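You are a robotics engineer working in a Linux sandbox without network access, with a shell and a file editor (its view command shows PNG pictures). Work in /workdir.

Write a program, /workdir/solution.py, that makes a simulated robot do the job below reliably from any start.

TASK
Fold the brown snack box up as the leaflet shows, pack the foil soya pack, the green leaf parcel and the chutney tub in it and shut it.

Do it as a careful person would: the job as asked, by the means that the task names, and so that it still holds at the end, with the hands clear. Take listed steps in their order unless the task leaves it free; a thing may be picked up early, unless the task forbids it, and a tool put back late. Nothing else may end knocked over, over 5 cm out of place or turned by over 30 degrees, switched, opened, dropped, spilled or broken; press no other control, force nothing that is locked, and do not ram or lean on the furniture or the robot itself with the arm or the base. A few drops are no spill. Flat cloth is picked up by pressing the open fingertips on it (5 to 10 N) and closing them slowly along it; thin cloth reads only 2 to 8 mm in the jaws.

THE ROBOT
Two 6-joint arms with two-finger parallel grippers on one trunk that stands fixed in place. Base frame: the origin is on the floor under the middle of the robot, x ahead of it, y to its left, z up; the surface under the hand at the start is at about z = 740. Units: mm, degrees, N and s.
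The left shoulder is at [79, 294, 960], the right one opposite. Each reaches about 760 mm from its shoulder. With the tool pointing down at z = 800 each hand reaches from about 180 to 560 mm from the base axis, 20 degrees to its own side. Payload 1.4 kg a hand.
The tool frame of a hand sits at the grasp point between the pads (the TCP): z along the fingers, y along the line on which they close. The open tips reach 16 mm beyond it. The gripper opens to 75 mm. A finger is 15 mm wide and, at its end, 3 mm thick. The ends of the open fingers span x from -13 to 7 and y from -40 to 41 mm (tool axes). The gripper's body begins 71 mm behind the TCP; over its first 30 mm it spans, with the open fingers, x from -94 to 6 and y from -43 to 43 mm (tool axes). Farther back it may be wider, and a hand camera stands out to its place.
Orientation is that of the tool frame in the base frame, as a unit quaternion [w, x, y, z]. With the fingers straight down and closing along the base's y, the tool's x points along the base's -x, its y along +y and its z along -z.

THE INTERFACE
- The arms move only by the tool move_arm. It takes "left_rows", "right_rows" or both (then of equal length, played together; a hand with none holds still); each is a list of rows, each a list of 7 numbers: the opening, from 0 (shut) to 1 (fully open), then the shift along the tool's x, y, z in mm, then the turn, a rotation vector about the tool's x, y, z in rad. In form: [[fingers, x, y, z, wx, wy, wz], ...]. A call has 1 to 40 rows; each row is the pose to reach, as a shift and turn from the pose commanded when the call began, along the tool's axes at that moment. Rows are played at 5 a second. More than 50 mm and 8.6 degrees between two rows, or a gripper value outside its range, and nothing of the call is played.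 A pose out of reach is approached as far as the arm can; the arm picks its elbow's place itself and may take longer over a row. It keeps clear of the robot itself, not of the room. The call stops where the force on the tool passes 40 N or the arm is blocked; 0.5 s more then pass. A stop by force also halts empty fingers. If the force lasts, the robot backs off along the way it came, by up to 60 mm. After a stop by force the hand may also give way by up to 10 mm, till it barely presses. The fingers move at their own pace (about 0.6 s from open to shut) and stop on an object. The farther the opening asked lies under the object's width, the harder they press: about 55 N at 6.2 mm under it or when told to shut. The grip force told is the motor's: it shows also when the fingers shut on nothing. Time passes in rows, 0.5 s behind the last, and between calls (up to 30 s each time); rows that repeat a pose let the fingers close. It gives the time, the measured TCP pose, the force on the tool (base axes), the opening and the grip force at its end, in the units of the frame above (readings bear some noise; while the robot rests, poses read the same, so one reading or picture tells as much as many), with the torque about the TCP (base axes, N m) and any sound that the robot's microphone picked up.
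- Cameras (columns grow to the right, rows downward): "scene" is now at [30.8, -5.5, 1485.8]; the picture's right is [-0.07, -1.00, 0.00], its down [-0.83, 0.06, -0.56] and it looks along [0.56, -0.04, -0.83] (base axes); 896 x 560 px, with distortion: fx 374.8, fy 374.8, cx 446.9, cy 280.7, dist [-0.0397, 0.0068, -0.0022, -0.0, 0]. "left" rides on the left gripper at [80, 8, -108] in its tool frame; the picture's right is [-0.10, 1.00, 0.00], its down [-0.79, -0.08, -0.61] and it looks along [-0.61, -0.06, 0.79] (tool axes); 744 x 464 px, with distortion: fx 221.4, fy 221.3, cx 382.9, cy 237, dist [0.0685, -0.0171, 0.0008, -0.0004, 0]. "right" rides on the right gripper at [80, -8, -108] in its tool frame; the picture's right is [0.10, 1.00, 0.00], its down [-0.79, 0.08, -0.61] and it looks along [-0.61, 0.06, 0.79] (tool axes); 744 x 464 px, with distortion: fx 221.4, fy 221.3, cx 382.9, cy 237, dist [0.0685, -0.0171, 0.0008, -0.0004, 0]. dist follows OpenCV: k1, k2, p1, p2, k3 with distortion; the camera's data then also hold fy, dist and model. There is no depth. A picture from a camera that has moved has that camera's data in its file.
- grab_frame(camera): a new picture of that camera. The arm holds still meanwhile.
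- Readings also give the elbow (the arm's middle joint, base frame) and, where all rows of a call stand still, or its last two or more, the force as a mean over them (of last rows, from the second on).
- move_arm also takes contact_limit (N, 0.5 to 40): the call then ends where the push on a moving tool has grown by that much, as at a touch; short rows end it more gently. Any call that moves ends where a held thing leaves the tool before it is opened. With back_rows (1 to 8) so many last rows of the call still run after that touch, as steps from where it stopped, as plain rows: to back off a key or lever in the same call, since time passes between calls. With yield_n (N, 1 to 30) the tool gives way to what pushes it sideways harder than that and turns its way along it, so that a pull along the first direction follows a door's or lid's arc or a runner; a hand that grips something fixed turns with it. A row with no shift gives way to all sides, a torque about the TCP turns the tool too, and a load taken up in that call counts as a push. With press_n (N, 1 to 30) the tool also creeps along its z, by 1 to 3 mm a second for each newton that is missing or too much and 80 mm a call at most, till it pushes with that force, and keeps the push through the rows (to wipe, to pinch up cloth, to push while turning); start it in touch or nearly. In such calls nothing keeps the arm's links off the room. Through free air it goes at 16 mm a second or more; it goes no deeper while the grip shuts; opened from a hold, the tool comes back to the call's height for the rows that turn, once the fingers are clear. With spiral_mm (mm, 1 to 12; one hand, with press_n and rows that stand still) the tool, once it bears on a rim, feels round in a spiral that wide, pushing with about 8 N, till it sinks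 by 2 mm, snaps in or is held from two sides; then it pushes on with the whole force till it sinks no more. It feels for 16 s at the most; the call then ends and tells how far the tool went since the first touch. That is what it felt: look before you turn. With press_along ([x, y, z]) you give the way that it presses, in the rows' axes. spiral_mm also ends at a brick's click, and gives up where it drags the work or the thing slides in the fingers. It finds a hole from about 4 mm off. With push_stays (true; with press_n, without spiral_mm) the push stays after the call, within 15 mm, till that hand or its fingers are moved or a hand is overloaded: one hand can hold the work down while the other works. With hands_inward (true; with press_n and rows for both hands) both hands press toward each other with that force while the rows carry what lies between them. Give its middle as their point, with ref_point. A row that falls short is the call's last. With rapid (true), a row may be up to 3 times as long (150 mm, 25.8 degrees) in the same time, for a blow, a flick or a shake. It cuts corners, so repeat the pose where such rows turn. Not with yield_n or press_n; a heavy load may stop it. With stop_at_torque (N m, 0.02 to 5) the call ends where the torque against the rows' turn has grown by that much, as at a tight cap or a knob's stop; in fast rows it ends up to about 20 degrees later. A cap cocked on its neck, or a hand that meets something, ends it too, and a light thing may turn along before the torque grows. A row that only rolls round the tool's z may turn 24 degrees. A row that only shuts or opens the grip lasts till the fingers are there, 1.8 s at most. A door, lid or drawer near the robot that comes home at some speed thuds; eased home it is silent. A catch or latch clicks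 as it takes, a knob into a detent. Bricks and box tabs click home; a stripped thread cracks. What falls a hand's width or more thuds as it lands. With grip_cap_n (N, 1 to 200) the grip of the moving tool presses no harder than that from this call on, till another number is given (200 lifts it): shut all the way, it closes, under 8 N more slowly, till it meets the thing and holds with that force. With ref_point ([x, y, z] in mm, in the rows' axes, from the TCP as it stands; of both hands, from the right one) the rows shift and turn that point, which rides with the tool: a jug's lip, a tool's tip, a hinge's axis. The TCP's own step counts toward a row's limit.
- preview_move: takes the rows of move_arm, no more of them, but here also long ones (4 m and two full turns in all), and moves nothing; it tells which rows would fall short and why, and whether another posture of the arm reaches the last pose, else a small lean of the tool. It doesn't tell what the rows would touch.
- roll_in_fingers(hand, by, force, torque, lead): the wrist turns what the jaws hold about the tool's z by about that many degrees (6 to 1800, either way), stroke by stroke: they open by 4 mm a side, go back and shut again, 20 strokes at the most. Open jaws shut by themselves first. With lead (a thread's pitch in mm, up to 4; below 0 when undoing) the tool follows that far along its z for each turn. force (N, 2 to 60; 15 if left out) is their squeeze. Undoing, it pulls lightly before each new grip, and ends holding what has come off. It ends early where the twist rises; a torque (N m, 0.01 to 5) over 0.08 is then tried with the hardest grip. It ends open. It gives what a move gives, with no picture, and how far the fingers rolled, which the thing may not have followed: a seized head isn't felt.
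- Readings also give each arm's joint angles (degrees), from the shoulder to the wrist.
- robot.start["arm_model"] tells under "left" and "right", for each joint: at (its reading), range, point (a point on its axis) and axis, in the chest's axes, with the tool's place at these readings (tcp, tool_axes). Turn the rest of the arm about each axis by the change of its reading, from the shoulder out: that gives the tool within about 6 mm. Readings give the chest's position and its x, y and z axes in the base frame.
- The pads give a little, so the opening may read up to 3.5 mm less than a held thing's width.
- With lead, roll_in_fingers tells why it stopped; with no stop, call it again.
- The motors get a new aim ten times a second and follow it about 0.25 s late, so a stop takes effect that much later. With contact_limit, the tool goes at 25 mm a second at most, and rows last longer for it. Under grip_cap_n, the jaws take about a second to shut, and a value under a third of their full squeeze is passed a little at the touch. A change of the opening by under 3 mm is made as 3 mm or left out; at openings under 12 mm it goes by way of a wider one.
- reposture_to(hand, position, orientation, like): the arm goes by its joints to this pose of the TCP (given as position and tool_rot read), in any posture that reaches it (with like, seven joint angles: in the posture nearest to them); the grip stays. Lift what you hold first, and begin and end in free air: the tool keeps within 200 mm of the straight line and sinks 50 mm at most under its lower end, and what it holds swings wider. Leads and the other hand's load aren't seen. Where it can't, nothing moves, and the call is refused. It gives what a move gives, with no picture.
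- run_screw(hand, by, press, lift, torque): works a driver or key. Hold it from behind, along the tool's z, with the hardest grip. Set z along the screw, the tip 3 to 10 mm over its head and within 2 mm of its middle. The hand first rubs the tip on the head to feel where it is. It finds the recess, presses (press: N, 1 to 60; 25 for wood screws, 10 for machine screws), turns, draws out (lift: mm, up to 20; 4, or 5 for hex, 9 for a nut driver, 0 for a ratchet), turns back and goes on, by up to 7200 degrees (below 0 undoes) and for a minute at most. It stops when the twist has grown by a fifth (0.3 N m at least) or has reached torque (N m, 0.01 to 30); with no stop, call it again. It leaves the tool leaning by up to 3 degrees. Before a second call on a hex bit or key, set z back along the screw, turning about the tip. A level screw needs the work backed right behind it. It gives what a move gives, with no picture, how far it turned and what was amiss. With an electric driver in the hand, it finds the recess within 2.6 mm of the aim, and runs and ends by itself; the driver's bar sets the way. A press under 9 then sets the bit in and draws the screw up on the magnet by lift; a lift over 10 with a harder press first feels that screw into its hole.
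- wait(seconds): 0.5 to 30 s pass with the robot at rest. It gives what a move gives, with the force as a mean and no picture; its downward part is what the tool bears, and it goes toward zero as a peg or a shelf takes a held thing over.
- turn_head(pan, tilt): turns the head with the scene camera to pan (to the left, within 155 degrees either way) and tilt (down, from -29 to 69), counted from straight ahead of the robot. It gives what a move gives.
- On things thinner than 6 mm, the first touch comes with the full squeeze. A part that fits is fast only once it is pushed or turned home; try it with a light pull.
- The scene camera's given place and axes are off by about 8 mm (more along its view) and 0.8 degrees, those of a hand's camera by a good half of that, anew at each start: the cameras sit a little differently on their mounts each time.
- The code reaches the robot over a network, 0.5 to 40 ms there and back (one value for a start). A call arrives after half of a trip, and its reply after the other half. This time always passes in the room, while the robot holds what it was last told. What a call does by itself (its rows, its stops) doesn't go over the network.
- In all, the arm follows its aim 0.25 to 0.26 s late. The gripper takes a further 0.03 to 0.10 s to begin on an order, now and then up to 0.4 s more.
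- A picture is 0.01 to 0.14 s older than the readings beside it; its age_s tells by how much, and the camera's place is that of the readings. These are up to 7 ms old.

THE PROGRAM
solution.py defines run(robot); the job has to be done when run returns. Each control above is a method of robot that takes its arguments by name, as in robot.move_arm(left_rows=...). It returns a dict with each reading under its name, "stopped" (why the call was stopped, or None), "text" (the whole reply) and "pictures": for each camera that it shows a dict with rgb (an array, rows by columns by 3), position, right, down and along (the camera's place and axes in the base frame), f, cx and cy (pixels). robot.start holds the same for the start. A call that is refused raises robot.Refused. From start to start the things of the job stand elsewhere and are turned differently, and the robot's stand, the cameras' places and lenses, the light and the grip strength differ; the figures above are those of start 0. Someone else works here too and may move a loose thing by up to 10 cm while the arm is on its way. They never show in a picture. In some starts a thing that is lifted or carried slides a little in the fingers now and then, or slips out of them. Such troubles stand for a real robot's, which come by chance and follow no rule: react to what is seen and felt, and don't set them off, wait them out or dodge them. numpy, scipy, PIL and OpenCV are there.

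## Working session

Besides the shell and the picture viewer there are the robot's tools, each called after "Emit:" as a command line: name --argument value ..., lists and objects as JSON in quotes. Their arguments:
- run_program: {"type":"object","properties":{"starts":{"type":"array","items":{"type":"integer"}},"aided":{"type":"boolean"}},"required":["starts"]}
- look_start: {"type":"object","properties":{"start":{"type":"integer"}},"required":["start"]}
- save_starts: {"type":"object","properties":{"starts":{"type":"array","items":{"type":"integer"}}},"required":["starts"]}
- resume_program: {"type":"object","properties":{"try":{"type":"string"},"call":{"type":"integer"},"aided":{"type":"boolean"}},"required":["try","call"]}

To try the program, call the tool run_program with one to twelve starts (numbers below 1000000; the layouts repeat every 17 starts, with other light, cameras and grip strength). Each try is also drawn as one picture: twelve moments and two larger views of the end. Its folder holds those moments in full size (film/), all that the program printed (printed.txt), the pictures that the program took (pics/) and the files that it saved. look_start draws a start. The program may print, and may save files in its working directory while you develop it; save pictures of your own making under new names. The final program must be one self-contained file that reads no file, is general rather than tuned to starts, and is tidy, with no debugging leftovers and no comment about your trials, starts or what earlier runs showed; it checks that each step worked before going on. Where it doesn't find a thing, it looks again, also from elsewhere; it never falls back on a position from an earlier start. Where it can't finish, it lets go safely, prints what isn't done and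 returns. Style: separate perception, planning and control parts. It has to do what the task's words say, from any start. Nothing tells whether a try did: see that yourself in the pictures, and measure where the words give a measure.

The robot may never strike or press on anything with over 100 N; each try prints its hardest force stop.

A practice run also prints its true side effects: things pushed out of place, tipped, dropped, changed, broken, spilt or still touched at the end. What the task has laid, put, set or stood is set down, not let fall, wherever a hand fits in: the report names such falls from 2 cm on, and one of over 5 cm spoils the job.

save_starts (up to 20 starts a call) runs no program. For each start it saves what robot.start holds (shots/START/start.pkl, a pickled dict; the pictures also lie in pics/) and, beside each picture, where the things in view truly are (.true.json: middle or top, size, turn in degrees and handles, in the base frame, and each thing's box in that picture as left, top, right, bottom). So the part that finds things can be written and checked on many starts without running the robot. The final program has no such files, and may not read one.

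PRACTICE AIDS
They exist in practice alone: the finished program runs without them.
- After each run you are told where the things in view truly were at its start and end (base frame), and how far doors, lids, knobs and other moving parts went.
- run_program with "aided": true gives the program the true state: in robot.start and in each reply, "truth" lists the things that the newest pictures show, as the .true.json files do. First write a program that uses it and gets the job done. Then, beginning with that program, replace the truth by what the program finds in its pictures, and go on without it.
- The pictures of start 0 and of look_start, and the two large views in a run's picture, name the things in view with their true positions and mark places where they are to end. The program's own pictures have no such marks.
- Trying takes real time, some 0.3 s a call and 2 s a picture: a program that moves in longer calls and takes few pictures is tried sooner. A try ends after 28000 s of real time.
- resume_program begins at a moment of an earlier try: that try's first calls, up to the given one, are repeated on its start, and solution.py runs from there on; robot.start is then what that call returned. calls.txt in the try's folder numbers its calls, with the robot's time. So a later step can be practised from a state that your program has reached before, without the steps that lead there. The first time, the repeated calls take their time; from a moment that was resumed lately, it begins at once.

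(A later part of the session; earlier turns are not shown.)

```bash
cd /workdir/src; cat b_perception.py
```

```text
# ======================================================================================
# Perception
# ======================================================================================

class Picture:
    """A camera picture with its lens model and the pose that the robot gives for it."""

    def __init__(self, data):
        self.rgb = np.asarray(data["rgb"])
        self.focal = np.array([data["f"], data.get("fy", data["f"])], float)
        self.centre = np.array([data["cx"], data["cy"]], float)
        self.dist = np.array(data.get("dist", np.zeros(5)), float)
        axes = np.array([data["right"], data["down"], data["along"]], float).T
        self.given = Pose(data["position"], Rotation.from_matrix(axes).as_matrix())
        self.smooth = cv2.GaussianBlur(self.rgb.astype(np.float32), (0, 0), 0.7)
        red, green = self.smooth[..., 0], self.smooth[..., 1]
        self.warmth = (red - green) / (red + green + 20)  # above 0 on card, below 0 on the table
        self.light = np.log(red + green + 30)

    def project(self, camera, points):
        """The pixels of points; those that are not in front of the camera land far outside."""
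        local = (np.asarray(points, float) - camera.p) @ camera.R
        in_front = local[..., 2] > 0.42 * np.linalg.norm(local, axis=-1)
        depth = np.where(in_front, local[..., 2], np.inf)
        x, y = local[..., 0] / depth, local[..., 1] / depth
        k1, k2, p1, p2, k3 = self.dist
        r2 = x * x + y * y
        scale = 1 + r2 * (k1 + r2 * (k2 + r2 * k3))
        bent = np.stack([x * scale + 2 * p1 * x * y + p2 * (r2 + 2 * x * x),
                         y * scale + p1 * (r2 + 2 * y * y) + 2 * p2 * x * y], -1)
        return np.where(in_front[..., None], bent * self.focal + self.centre, -1000.0)

    def image_normals(self, camera, points, along, outward):
        """Pixels of edge points, and the directions in the picture that lead out across the edge."""
        pixels = self.project(camera, points)
        tangent = unit(self.project(camera, points + along) - pixels)
        normal = self.project(camera, points + outward) - pixels
        return pixels, unit(normal - tangent * np.sum(normal * tangent, 1, keepdims=True))


def sample(image, pixels, order=1):
    return map_coordinates(image, [pixels[..., 1], pixels[..., 0]], order=order, cval=0)


def robust_fit(residuals, x, prior, scale, rounds=4):
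    """Gauss-Newton with Cauchy weights and a zero-mean prior. Gives the fit and its covariance."""
    x = np.array(x, float)
    stiffness = np.diag(1 / np.square(np.asarray(prior, float)))
    for _ in range(rounds):
        r = residuals(x)
        J = np.stack([(residuals(x + step) - r) / 0.01 for step in np.eye(len(x)) * 0.01], 1)
        weighted = J / (1 + (r / scale)**2)[:, None]
        covariance = np.linalg.inv(weighted.T @ J + stiffness)
        x -= covariance @ (weighted.T @ r + stiffness @ x)
    return x, covariance


def card_edges(picture, pixels, normals, reach):
    """Where card gives way to table along each normal, and whether it does."""
    steps = np.arange(-reach - 3, reach + 3.1, 0.5)
    lines = sample(picture.warmth, pixels[:, None] + normals[:, None] * steps[:, None])
    inner, outer = lines[:, :-12], lines[:, 12:]
    fall = np.where((inner > 0.03) & (outer < -0.04), lines[:, 4:-8] - lines[:, 8:-4], 0)
    rows, best = np.arange(len(pixels)), fall.argmax(1)
    inner, outer = inner[rows, best, None], outer[rows, best, None]
    cover = np.clip((lines[rows[:, None], best[:, None] + np.arange(13)] - outer) / (inner - outer + 1e-9), 0, 1)
    offset = steps[best] + (cover.sum(1) - 0.5) / 2
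    return pixels + normals * offset[:, None], fall[rows, best] > 0.04


def locate_camera(picture, guess, prior=(20, 20, 20, 6, 6, 6), reaches=(26, 16, 8, 4, 3, 2)):
    """A camera's pose in the frame of the flat blank and its covariance, or None."""
    points, outward = outline_samples()
    points[:, 2] = CARD * (np.sum((guess.p - points) * outward, 1) < 0)
    x = np.zeros(6)
    for reach in reaches:
        pixels, normals = picture.image_normals(guess.nudged(x), points, np.cross(Z, outward), outward)
        edges, found = card_edges(picture, pixels, normals, reach)
        if found.sum() < 60:
            return None

        def misses(x):
            return np.sum((picture.project(guess.nudged(x), points[found]) - edges[found]) * normals[found], 1)

        x, covariance = robust_fit(misses, x, prior, 0.3 + reach / 8)
    if np.mean(np.abs(misses(x)) < 1) < 0.75:
        return None
    return guess.nudged(x), covariance


def locate_mount(pictures, guess):
    """A hand camera's true pose in its tool frame, from the outline of the open fingers."""
    corners = np.array([(6, 56.6, -35), (6, 44.6, -4), (6, 42.1, 15), (7.6, 38.3, 16), (7.6, 39.7, 16),
                        (7.6, 37.5, 16), (-5.7, 37.5, 16), (-31.2, 37.5, -20)]) - [1.5, 0, 0.8]
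    points, along = [], []
    for side in (1, -1):
        finger = corners * [1, side, 1]
        for a, b, count in ((0, 1, 8), (1, 2, 8), (4, 3, 3), (5, 6, 5), (6, 7, 12)):
            points += [finger[a] + t * (finger[b] - finger[a]) for t in np.linspace(0.2, 0.8, count)]
            along += [side * unit(finger[b] - finger[a])] * count
    points, along = np.array(points), np.array(along)
    picture = pictures[0]
    brightness = np.mean([p.smooth.max(2) for p in pictures], 0)
    x = np.zeros(6)
    for reach in (22, 14, 8, 4, 3):
        pixels = picture.project(guess.nudged(x), points)
        normals = unit(picture.project(guess.nudged(x), points + along) - pixels)[:, ::-1] * [-1, 1]
        steps = np.arange(-reach, reach + 0.1, 0.25)
        lines = sample(brightness, pixels[:, None] + normals[:, None] * steps[:, None], order=3)
        edges = pixels + normals * steps[np.gradient(lines, axis=1).argmax(1), None]
        x, _ = robust_fit(lambda x: 2 * np.sum((picture.project(guess.nudged(x), points) - edges) * normals, 1),
                          x, [5, 5, 5, 0.4, 0.4, 0.4], reach / 2)
    return guess.nudged(x)


class ArmCalibration:
    """Tells where a tool truly is from where its motors read it.

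    The model has an offset for each joint, an error of the arm's root, give under the arm's own
    weight and a correction of the camera's mount. It is fitted to views of the flat blank.
    """

    PRIOR = np.r_[[2.5] * 6, 16, 10, 2, 0.4, 1.0, 1.0, 0.7, 6.0, [1.2] * 3, [0.2] * 3]
    SCATTER = np.diag(np.square([0.7, 0.7, 0.7, 0.15, 0.15, 0.15]))

    def __init__(self, hand):
        self.hand = hand
        self.params = np.zeros(len(self.PRIOR))
        self.mount = None
        self.views = []

    def sag(self, q, params):
        tool, points, axes = arm_chain(self.hand, q)
        return -np.cross(axes, tool([-25, 0, -100]) - points)[:, 2] / 1000 * np.repeat(params[12:14], 3)

    def true_pose(self, q, params=None):
        params = self.params if params is None else params
        tool = arm_chain(self.hand, q + params[:6] + self.sag(q, params))[0]
        root = Pose(arm_root(self.hand))
        return root.nudged(params[6:12]) @ root.inverse() @ tool

    def unbent_joints(self, tool):
        """The readings for a true pose of the tool if the arm had no weight, and their margin."""
        root = Pose(arm_root(self.hand))
        return arm_joints(self.hand, root @ root.nudged(self.params[6:12]).inverse() @ tool, self.params[:6])

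    def joints_for(self, tool):
        """The readings at which the tool is truly at this pose."""
        q = self.unbent_joints(tool)[0]
        return q - self.sag(q, self.params)

    def camera(self, q, params=None):
        params = self.params if params is None else params
        return self.true_pose(q, params) @ self.mount.nudged(params[14:])

    def add_view(self, q, camera, covariance):
        whitening = np.linalg.inv(np.linalg.cholesky(0.25 * covariance + self.SCATTER))
        self.views.append((q, camera, whitening))

        def misses(params):
            return np.concatenate([w @ seen.step_to(self.camera(at, params)) for at, seen, w in self.views])

        for scale in (100, 3):
            self.params, _ = robust_fit(misses, self.params, self.PRIOR, scale, rounds=1)


MAP_STEP = 4.0
MAP_X, MAP_Y = np.arange(40, 900, MAP_STEP), np.arange(-800, 640, MAP_STEP)
MAP_POINTS = np.stack(np.meshgrid(MAP_X, MAP_Y, [TABLE_Z], indexing="ij"), -1)[:, :, 0]


def map_cells(points):
    """Rows and columns of points in the map of the table."""
    return (np.asarray(points, float)[..., :2] - [MAP_X[0], MAP_Y[0]]) / MAP_STEP


def match_box(picture, camera, box, turns):
    """The rough pose of the box, by matching its shape to a view from above; or None."""
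    pixels = picture.project(camera, MAP_POINTS)
    warmth, lit = sample(picture.warmth, pixels), sample(picture.smooth.max(2), pixels) > 40
    card = ((warmth > 0.055) & (warmth < 0.25) & lit).astype(np.float32)
    table = ((warmth < -0.04) & lit).astype(np.float32)
    radius, best = 120, (0.45, None)
    for turn in turns:
        turned, shape = box.moved(box.pose @ Pose(R=rotation(Z, turn))), np.zeros((2 * radius + 1,) * 2, np.float32)
        for name in PANELS:
            rays = turned.corners(name) - camera.p
            shadow = camera.p + rays * (TABLE_Z - camera.p[2]) / rays[:, 2:] - box.pose.p
            cv2.fillPoly(shape, [np.round(shadow[:, 1::-1] / MAP_STEP + radius).astype(np.int32)], 1)
        rim = cv2.dilate(shape, np.ones((11, 11))) - shape
        inside = cv2.filter2D(card - table, -1, shape / shape.sum(), borderType=cv2.BORDER_CONSTANT)
        around = cv2.filter2D(table - card, -1, rim / rim.sum(), borderType=cv2.BORDER_CONSTANT)
        score = (inside + around) / 2
        row, column = np.unravel_index(score.argmax(), score.shape)
        if score.max() > best[0]:
            best = (score.max(), box.moved(on_table(MAP_X[row], MAP_Y[column], turned.pose.yaw)))
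    return best[1]


class BoxTracker:
    """Fits the pose and the creases of the box to the edges in a picture."""

    RIM = Rim(6.0)

    def __init__(self, picture, camera):
        self.picture, self.camera = picture, camera

    def visible_edges(self, box, ignored=()):
        """Which points of the rim the camera sees, their pixels and their normals in the picture."""
        points, along, outward = self.RIM.of(box)
        at_point, at_camera = box.offsets(points), box.offsets([self.camera.p])
        share = at_point[:, :1] / (at_point[:, :1] - at_camera[:, :1] + 1e-9)
        crossing = (at_point + share * (at_camera - at_point))[:, 1:].max(1)
        hidden = (share[:, 0] > 0) & (share[:, 0] < 1) & (np.abs(at_point[:, 0]) > 2) & (crossing < 1)
        flat = np.array([box.angles[name] < 25 for name in PANELS])[self.RIM.owner]
        skipped = np.array([name in ignored for name in PANELS])[self.RIM.owner]
        seen = ~(hidden.any(0) | (flat & self.RIM.on_crease) | skipped)
        return seen, *self.picture.image_normals(self.camera, points[seen], along[seen], outward[seen])

    def edge_strength(self, pixels, normals, reach):
        """Steps along each normal, how much the picture looks like an edge of card there, and its warmth."""
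        steps = np.arange(-reach - 1, reach + 1.1, 0.5)
        line = pixels[:, None] + normals[:, None] * steps[:, None]
        warmth, light = sample(self.picture.warmth, line), sample(self.picture.light, line)
        strength = np.hypot(np.maximum(warmth[:, :-4] - warmth[:, 4:], 0) / 0.07, (light[:, :-4] - light[:, 4:]) / 0.2)
        return steps[2:-2], strength, warmth

    def agreement(self, box):
        """For each visible point of the rim: above 0 where the picture bears it out."""
        steps, strength, warmth = self.edge_strength(*self.visible_edges(box)[1:], 1.5)
        return np.max(np.tanh(strength**2) * (1 - (steps / 2.5)**2), 1) - 0.3 - 0.7 * (warmth.max(1) < 0)

    def refine(self, box, free, reaches, ignored=()):
        def changed(x):
            return Box(box.pose.nudged([x[0], x[1], 0, 0, 0, x[2]]),
                       {**box.angles, **{name: box.angles[name] + turn for name, turn in zip(free, x[3:])}})

        x = np.zeros(3 + len(free))
        for reach in reaches:
            seen, pixels, normals = self.visible_edges(changed(x), ignored)
            steps, strength, _ = self.edge_strength(pixels, normals, reach)
            weights = (strength / (strength.max(1, keepdims=True) + 1e-9))**6 + 1e-9
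            weights *= np.abs(steps - steps[strength.argmax(1), None]) < 1.3
            edges = pixels + normals * (weights @ steps / weights.sum(1))[:, None]
            trust = np.clip(strength.max(1) - 0.4, 0, 1)

            def misses(x):
                places = self.picture.project(self.camera, self.RIM.of(changed(x))[0][seen])
                return trust * np.sum((places - edges) * normals, 1)

            x, _ = robust_fit(misses, x, [10, 10, 4] + [4] * len(free), 0.3 + reach / 6, rounds=2)
        return changed(x)

    def track(self, box, guesses=({},)):
        """The box as it is now, given where it should be and sets of angles that it may have; or None."""
        free = list(guesses[0])
        starts = [box] + [match_box(self.picture, self.camera, box.folded(angles), range(-45, 46, 3))
                          for angles in guesses[:2]]
        best = (0.25, None, None)
        for start in filter(None, starts):
            start = self.refine(start, [], (5, 3), carried_by(free))
            if best[1] and np.abs(start.pose.step_to(best[1].pose)).max() < 1.5:
                continue
            found = max((start.folded(angles) for angles in guesses), key=lambda guess: self.agreement(guess).sum())
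            found = self.refine(found, free, (3, 2, 1.5))
            best = max(best, (self.agreement(found).mean(), start, found), key=lambda fit: fit[0])
        return best[2]
```

```bash
cd /workdir/src; cat c_planning.py d_control.py
```

```text
# ======================================================================================
# Planning
# ======================================================================================

FINGERS_DOWN = np.diag([-1.0, 1.0, -1.0])
TIP = np.array([0.0, 0.0, TIP_LENGTH])


def attitude(yaw, lean=0.0, toward=0.0):
    """Fingers down, turned by yaw, with the wrist leaning toward a compass direction.

    At yaw 0 the jaws close along y, the camera is on the -x side and the gripper's body on +x.
    """
    return rotation([-sin(toward), cos(toward), 0], lean) @ rotation(Z, yaw) @ FINGERS_DOWN


class Aim:
    """Where a point of the tool is to be, how the tool stands, its opening and what it exerts there."""

    def __init__(self, place, R, opening=0.0, force=(0, 0, 0), point=TIP, moment=(0, 0, 0)):
        self.place, self.R, self.opening = np.array(place, float), R, opening
        self.force, self.point, self.moment = np.array(force, float), np.array(point, float), np.array(moment, float)

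    @property
    def tool(self):
        return Pose(self.place - self.R @ self.point, self.R)

    def but(self, **changes):
        return Aim(**{**vars(self), **changes})

    def shifted(self, shift, **changes):
        return self.but(place=self.place + shift, **changes)

    def relaxed(self, **changes):
        return self.but(force=(0, 0, 0), moment=(0, 0, 0), **changes)

    def backed(self, distance, **changes):
        return self.relaxed().shifted(-distance * self.R[:, 2], **changes)

    def landing(self):
        """The aims that set the tool down gently and then put this aim's load on."""
        return [self.relaxed().shifted(height * Z) for height in (8, 4, 1.5, 0)] + [self]

    def within(self, frame):
        """This aim, given in a frame, as seen from outside that frame."""
        return Aim(frame(self.place), frame.R @ self.R, self.opening, frame.R @ self.force, self.point,
                   frame.R @ self.moment)

    def toward(self, other, share):
        turn = Pose(R=self.R).step_to(Pose(R=other.R))[3:]
        start = self.tool(other.point)
        return Aim(start + share * (other.place - start), self.R @ rotation(turn, share), other.opening,
                   self.force + share * (other.force - self.force), other.point,
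                   self.moment + share * (other.moment - self.moment))


def lowest_corner(aim):
    """The corner of the fingers' ends that comes down first."""
    return TIP - np.clip(aim.R[2] * 12, -1, 1) * [6, aim.opening / 2 + 2, 0]


def parking(hand):
    return Aim((230, 430 * SIDE[hand], 964), attitude(25 * SIDE[hand]), JAW_SPAN)


def ball_row(start, end, count):
    return np.linspace(np.array(start, float), np.array(end, float), count)


FINGER_BALLS = np.vstack([ball_row([0, 1, 12, 4], [0, 2, -4, 5], 3), ball_row([-1, 4, -14, 7], [-9, 17, -58, 16], 4),
                          ball_row([-11, 2, 3, 3], [-19, 3, -8, 4], 2), ball_row([-27, 4, -20, 6], [-75, 12, -60, 14], 4),
                          [[-42, 16, -58, 15]]])
BODY_BALLS = np.vstack([[[x, y, -86, 19] for x in (-12, -44, -76) for y in (-26, 0, 26)],
                        ball_row([-44, 0, -120, 34], [-44, 0, -180, 34], 3),
                        ball_row([0, 0, -125, 10], [70, 0, -120, 10], 4), [[88, 0, -118, 27]]])
FINGERS = 2 * len(FINGER_BALLS)


def arm_balls(hand, aim):
    """Balls (centre and radius) that cover the fingers, the gripper, its camera and the arm."""
    tool = aim.tool
    finger = FINGER_BALLS + [0, aim.opening / 2, 0, 0]
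    balls = np.vstack([finger, finger * [1, -1, 1, 1], BODY_BALLS])
    balls[:, :3] = tool(balls[:, :3])
    _, (_, shoulder, elbow, knuckle, wrist, _), axes = arm_chain(hand, arm_joints(hand, tool)[0])
    hump = elbow + 30 * unit(np.cross(knuckle - elbow, axes[1]))
    motor = knuckle + 0.84 * (wrist - knuckle) + 68 * unit(np.cross(wrist - knuckle, axes[1]))
    return np.vstack([balls, ball_row([*knuckle, 42], [*motor, 36], 3), ball_row([*hump, 76], [*knuckle, 42], 6),
                      ball_row([*shoulder, 48], [*elbow, 68], 5)])


def load_strain(hand, q, aim):
    """The degrees by which the joints give under an aim's load."""
    levers = arm_jacobian(hand, q, arm_chain(hand, q)[0](aim.point))
    return np.degrees(levers.T @ np.r_[aim.force, aim.moment] / JOINT_STIFFNESS)


def gap_between(first, second):
    return np.min(np.linalg.norm(first[:, None, :3] - second[:, :3], axis=2) - first[:, 3:] - second[:, 3])


def block_gap(balls, pose, half_sizes):
    outside = np.abs(pose.inverse()(balls[:, :3])) - half_sizes
    return np.min(np.linalg.norm(np.maximum(outside, 0), axis=1) + np.minimum(outside.max(1), 0) - balls[:, 3])


def panel_gaps(balls, box, name):
    local = box.placement(name).inverse()(balls[:, :3])
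    beside = np.maximum(PANELS[name].beyond_edge(local), 0)
    return np.hypot(beside, local[:, 2] - CARD / 2) - CARD / 2 - balls[:, 3]


class Room:
    """What an arm has to keep clear of. Clearances are in mm beyond a safe distance."""

    STAND = (Pose((-50, 0, 449)), (200, 700, 449))

    def __init__(self, calibrations, box=None, blocks=(), other_arm=None):
        self.calibrations, self.box, self.blocks, self.other_arm = calibrations, box, list(blocks), other_arm

    def gaps(self, hand, aim, box=None, touching=None):
        """With `touching`, the fingers may be on the table, on flat card and on the named panels."""
        q, margin = self.calibrations[hand].unbent_joints(aim.tool)
        gaps = {"reach": 2 * (margin - 4)}
        if margin < -1:
            return {"reach": gaps["reach"] - 100}
        balls = arm_balls(hand, aim)
        body = balls if touching is None else balls[FINGERS:]
        gaps["stand"] = block_gap(balls[:-5], *self.STAND) - 18
        gaps["table"] = np.min(body[:, 2] - body[:, 3]) - TABLE_Z - CARD
        gaps["things"] = min((block_gap(balls, *block) for block in self.blocks), default=np.inf)
        if aim.force.any():
            command = arm_chain(hand, q + 1.1 * load_strain(hand, q, aim))[0]
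            gaps["command"] = min(3 * arm_joints(hand, command)[1],
                                  block_gap(arm_balls(hand, Aim(command(TIP), command.R))[:-5], *self.STAND) - 18)
        if self.other_arm is not None:
            gaps["other arm"] = gap_between(balls, self.other_arm) - 20
        box = box or self.box
        for name in box.raised if box else ():
            distances = panel_gaps(balls, box, name)
            gaps[name] = distances[-len(body):].min()
            if touching is not None and name not in touching:
                gaps[name] = min(gaps[name], 3 * distances[:FINGERS].min() + 8)
        return gaps

    def clearance(self, *step):
        return min(self.gaps(*step).values())

    def best(self, options, wanted=12.0):
        """Of (cost, hand, steps, result), the result with the most room for its cost.

        Each step holds the arguments of `clearance` after the hand. Gives None if nothing fits.
        """
        best = (-np.inf, None)
        for cost, hand, steps, result in sorted(options, key=lambda option: option[0]):
            room = wanted
            for step in steps:
                if room < 0 or room - cost <= best[0]:
                    break
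                room = min(room, self.clearance(hand, *step))
            if room >= 0 and room - cost > best[0]:
                best = (room - cost, result)
        return best[1]


def plan_swing(hand, start, end):
    """A path on which all joints turn evenly, lifted where it would sag below a straight line."""
    first, last = arm_joints(hand, start.tool)[0], arm_joints(hand, end.tool)[0]
    count = 2 + int(np.max(np.abs(last - first) / [5, 5, 6, 8, 8, 8]))
    path = []
    for share in np.arange(1, count) / count:
        tool = arm_chain(hand, first + share * (last - first))[0]
        sag = max(0, (1 - share) * start.tool.p[2] + share * end.tool.p[2] - tool.p[2])
        path.append(Aim(tool(TIP) + sag * Z, tool.R, end.opening))
    return path + [end]


def plan_transit(hand, start, end, room):
    """A free path between two aims: direct, or by way of a pose that is higher up or farther out."""
    needed = min(room.clearance(hand, start), room.clearance(hand, end), 15) - 8
    direct = plan_swing(hand, start, end)
    generator, best = np.random.default_rng(0), (-np.inf, None)
    for attempt in range(120):
        path = direct
        if attempt:
            spread = min(1.0, 0.3 + attempt / 30)
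            ways = [direct[len(direct) // 2]] if attempt % 2 else [start.relaxed(opening=end.opening), end]
            ways = [way.shifted(spread * generator.uniform([-60, -90, 0], [110, 90, 130])) for way in ways]
            ways = [way.but(R=rotation(Y, -spread * generator.uniform(0, 30)) @ way.R) for way in ways]
            if min(room.clearance(hand, way) for way in ways) < needed:
                continue
            path = [aim for a, b in zip([start] + ways, ways + [end]) for aim in plan_swing(hand, a, b)]
        gap = np.inf
        for aim in path:
            gap = min(gap, room.clearance(hand, aim))
            if gap <= best[0]:
                break
        if gap >= needed:
            return path
        if gap > best[0]:
            best = (gap, path)
    if best[0] < min(needed, 0) - 4:
        raise Failed(f"there is no free way for the {hand} hand")
    return best[1]


class Grip:
    """A way for a hand to stand across a crease: jaws closing across it, wrist tilted along it."""

    def __init__(self, hand, name, yaw, tilt, along):
        self.hand, self.name, self.yaw, self.tilt, self.along = hand, name, yaw, tilt, along
        self.inner = np.sign(yaw)  # the side of the tool on which the inner finger is
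        self.cost = abs(wrap(tilt, 90)) / 6 + abs(along) / 20

    def aim(self, box, place, angle, opening, force=(0, 0, 0), point=TIP, moment=0.0):
        """An aim in the crease's frame, with the jaws' faces parallel to a panel at `angle`."""
        R = rotation(Y, 90 - angle) @ rotation(X, self.tilt) @ attitude(self.yaw)
        return Aim((place[0], 0, place[1]), R, opening, force, point, -moment * Y).within(box.crease(self.name, self.along))

    def tip(self, offset=0.0):
        """The lowest corner of the fingers' ends, `offset` toward the inner finger."""
        return np.array([6.0 * np.sign(self.tilt * self.yaw), self.inner * offset, TIP_LENGTH])

    def pinch(self, box, angle, radius, opening=0.0, press=0.0, moment=0.0):
        place = (radius * cos(angle), CARD / 2 + radius * sin(angle))
        return self.aim(box, place, angle, opening, moment=moment).but(force=-press * Z)


def grips(name, hands=HANDS, tilts=(0,), alongs=(0,)):
    return [Grip(hand, name, yaw, tilt, along) for hand in hands for yaw in (90, -90) for tilt in tilts
            for along in alongs]


def plan_views(hand, blank, count, allowed):
    """Varied poses from which a hand's camera sees much of the flat blank's outline."""
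    outline = blank(outline_samples(12.0)[0])
    generator, views = np.random.default_rng(0), []
    for _ in range(4000):
        place = generator.uniform([250, -330, 810], [580, 330, 900])
        aim = Aim(place, attitude(*generator.uniform([-170, 0, 0], [170, 50, 360])), JAW_SPAN)
        q, margin = arm_joints(hand, aim.tool)
        sight = unit(aim.tool.inverse()(outline) - [80, 0, -108])
        seen = (sight @ [-0.61, 0, 0.79] > 0.62) & (sight @ [0.79, 0, 0.61] > -0.1) & (sight[:, 0] < 0.08)
        if margin > 12 and seen.mean() > 0.5 and np.linalg.norm(place - blank([0, -40, 0])) < 330 and allowed(hand, aim):
            views.append((q, aim))
    chosen = views[:1]
    while len(chosen) < min(count, len(views)):
        chosen.append(max(views, key=lambda view: min(np.linalg.norm((view[0] - q) * [3, 1, 1, 1, 1.5, 0.5])
                                                      for q, _ in chosen)))
    return [aim for _, aim in sorted(chosen, key=lambda view: -view[0][5])]


# ======================================================================================
# Control
# ======================================================================================

class Stopped(Failed):
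    """A move ended before its last row."""


class Slipped(Stopped):
    """A move ended because what was held left the fingers."""


def read_pose(reply, hand):
    w, x, y, z = reply[hand + "_tool_rot"]
    return Pose(reply[hand + "_position"], Rotation.from_quat([x, y, z, w]).as_matrix())


class Arm:
    """Turns aims into commands for one soft arm, allowing for its calibration, friction and load."""

    GIVE = np.array([0.06, 0.06, 0.06, 0.1, 0.1, 0.1])  # bending that the motors do not read

    def __init__(self, hand, reply):
        self.hand = hand
        self.calibration = ArmCalibration(hand)
        self.command = read_pose(reply, hand)
        self.friction = np.array([0.2, 0.6, 0.5, 0.35, 0.35, 0.3])  # degrees by which each joint trails
        self.drift, self.trim = np.zeros(6), np.zeros(3)
        self.read(reply)
        self.aim = Aim(self.command(TIP), self.command.R, self.width)

    def read(self, reply):
        self.q = arm_joints(self.hand, read_pose(reply, self.hand))[0]
        self.width = float(reply[self.hand + "_gripper_width"])
        self.force = np.array(reply[self.hand + "_ft_force"], float)

    @property
    def strain(self):
        """How far each joint is held back from its command by something other than friction."""
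        strain = arm_joints(self.hand, self.command)[0] - self.q
        return strain - np.clip(strain, -self.friction, self.friction)

    @property
    def pose(self):
        return self.calibration.true_pose(self.q - self.GIVE * self.strain)

    def push(self, point=TIP):
        """The force that the tool exerts at a point of its own, from the strain of the joints."""
        weights = 1 / (self.friction * JOINT_STIFFNESS)
        levers = arm_jacobian(self.hand, self.q, arm_chain(self.hand, self.q)[0](point))[:3].T
        torques = np.radians(self.strain) * JOINT_STIFFNESS
        return np.linalg.lstsq(levers * weights[:, None], torques * weights, rcond=None)[0]

    def commands(self, path):
        """The poses to command so that the tool follows a path of aims."""
        poses, before = [], self.calibration.joints_for(self.aim.tool)
        for aim in path:
            q = self.calibration.joints_for(aim.tool)
            self.drift = np.clip(self.drift + (q - before) / 0.3, -1, 1)
            strain = load_strain(self.hand, q, aim)
            poses.append(arm_chain(self.hand, q + strain * (1 + self.GIVE) + self.drift * self.friction)[0].shifted(self.trim))
            before, self.aim = q, aim
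        return poses

    def rows(self, commands):
        steps = [(opening, self.command.step_to(pose)) for pose, opening in commands]
        self.command = commands[-1][0]
        return [[float(np.clip(opening / JAW_SPAN, 0, 1)), *step[:3].tolist(), *np.radians(step[3:]).tolist()]
                for opening, step in steps]

    def miss(self):
        """The shift that would bring the aimed point of the tool to its place."""
        return self.aim.place - self.pose(self.aim.point)

    def unloaded(self):
        """The aim that leaves the tool where it is, exerting nothing."""
        self.aim, self.trim = self.aim.shifted(self.trim), np.zeros(3)
        return self.aim.relaxed(place=self.pose(self.aim.point), R=self.pose.R)

    def rest_where_it_is(self):
        self.drift, self.trim = np.zeros(6), np.zeros(3)
        self.aim = Aim(self.pose(TIP), self.pose.R, self.aim.opening)

    def learn_friction(self):
        """After a move through free air, the joints trail by their friction alone."""
        trail = arm_joints(self.hand, self.command)[0] - self.q
        self.friction = np.clip(self.friction + 0.15 * self.drift * (trail - self.drift * self.friction), 0.1, 1.5)


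class Arms:
    """Moves both arms through aims."""

    def __init__(self, robot):
        self.robot = robot
        self.arm = {hand: Arm(hand, robot.start) for hand in HANDS}
        self.heard = []

    def __getitem__(self, hand):
        return self.arm[hand]

    def note(self, reply):
        for arm in self.arm.values():
            arm.read(reply)
        self.heard += [str(value) for key, value in reply.items() if "sound" in key or "heard" in key]
        return reply

    def jump(self, hand, aim):
        """Go by the joints through free air; this also sets the command anew."""
        arm = self[hand]
        arm.trim = np.zeros(3)
        pose = arm_chain(hand, arm.calibration.joints_for(aim.tool))[0]
        x, y, z, w = Rotation.from_matrix(pose.R).as_quat().tolist()
        self.note(self.robot.reposture_to(hand=hand, position=pose.p.tolist(), orientation=[w, x, y, z]))
        arm.command, arm.aim = pose, aim.but(opening=arm.aim.opening)

    def play(self, paths, carrying=False, **options):
        """Play paths of aims. Card that shifts in the jaws ends a call; unless `carrying`, the rest follows."""
        todo = [dict(zip(paths, step)) for step in zip(*(
            zip(self[hand].commands(path), [aim.opening for aim in path]) for hand, path in paths.items()))]
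        interruptions = 0
        while todo:
            todo = self.in_short_rows(todo)
            rows = {hand + "_rows": self[hand].rows([step[hand] for step in todo[:40]]) for hand in todo[0]}
            reply = self.note(self.robot.move_arm(**rows, **options))
            trouble = reply["stopped"] or next((key for key in reply if "out of reach" in key), None)
            if not trouble:
                todo = todo[40:]
                continue
            loaded = {hand: (arm.command, arm.aim.opening) for hand, arm in self.arm.items() if arm.aim.force.any()}
            for hand, arm in self.arm.items():  # a stop takes the load off both arms
                arm.command = read_pose(reply, hand)
            slipped, row = "left the tool" in trouble, re.search(r"row (\d+)", trouble)
            interruptions += 1
            if carrying or not slipped or interruptions > 4:
                for arm in self.arm.values():
                    arm.rest_where_it_is()
                raise (Slipped if slipped else Stopped)(trouble)
            todo = [{**loaded, **step} for step in todo[min(int(row[1]) if row else 40, len(todo)) - 1:]]

    def in_short_rows(self, steps):
        """Steps (a pose and an opening for each hand), split where one would be too long for a row."""
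        rows, before = [], {hand: (self[hand].command, None) for hand in steps[0]}
        for step in steps:
            changes = {hand: before[hand][0].step_to(pose) for hand, (pose, _) in step.items()}
            parts = 1 + int(max(max(np.linalg.norm(c[:3]) / 47, np.linalg.norm(c[3:]) / 8.2) for c in changes.values()))
            rows += [{hand: (before[hand][0].nudged(changes[hand] * (part + 1) / parts), step[hand][1]) for hand in step}
                     for part in range(parts)]
            before = step
        return rows

    def move(self, routes, step=25.0, turn=6.0, hold=0, **options):
        """Lead each hand through its list of aims; the hands reach their n-th aims together."""
        paths = {hand: [self[hand].aim] for hand in routes}
        for leg in zip(*routes.values()):
            pairs = [(paths[hand][-1], aim) for hand, aim in zip(routes, leg)]
            count = 1
            for start, end in pairs:
                change = start.tool.step_to(end.tool)
                load = np.linalg.norm((end.force - start.force) / [2.5, 2.5, 6])
                count = max(count, np.linalg.norm(change[:3]) / step + load, np.linalg.norm(change[3:]) / turn + load)
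            count = int(np.ceil(count))
            for path, (start, end) in zip(paths.values(), pairs):
                path += [start.toward(end, (k + 1) / count) for k in range(count)]
        self.play({hand: path[1:] + path[-1:] * hold for hand, path in paths.items()}, **options)

    def go(self, hand, *aims, **options):
        self.move({hand: aims}, **options)

    def settle(self, *hands, along=np.eye(3), tolerance=1.5, limit=12):
        """Work off what is left between the aims and the true places, in directions that are free."""
        along = np.atleast_2d(along)
        for _ in range(5):
            misses = {hand: along @ self[hand].miss() for hand in hands}
            if np.max(np.abs(list(misses.values()))) < tolerance:
                break
            for hand, miss in misses.items():
                self[hand].trim = np.clip(self[hand].trim + 0.7 * miss @ along, -limit, limit)
            self.play({hand: [self[hand].aim] for hand in hands})

    def picture(self, camera):
        return Picture(self.robot.grab_frame(camera=camera)["pictures"][camera])
```

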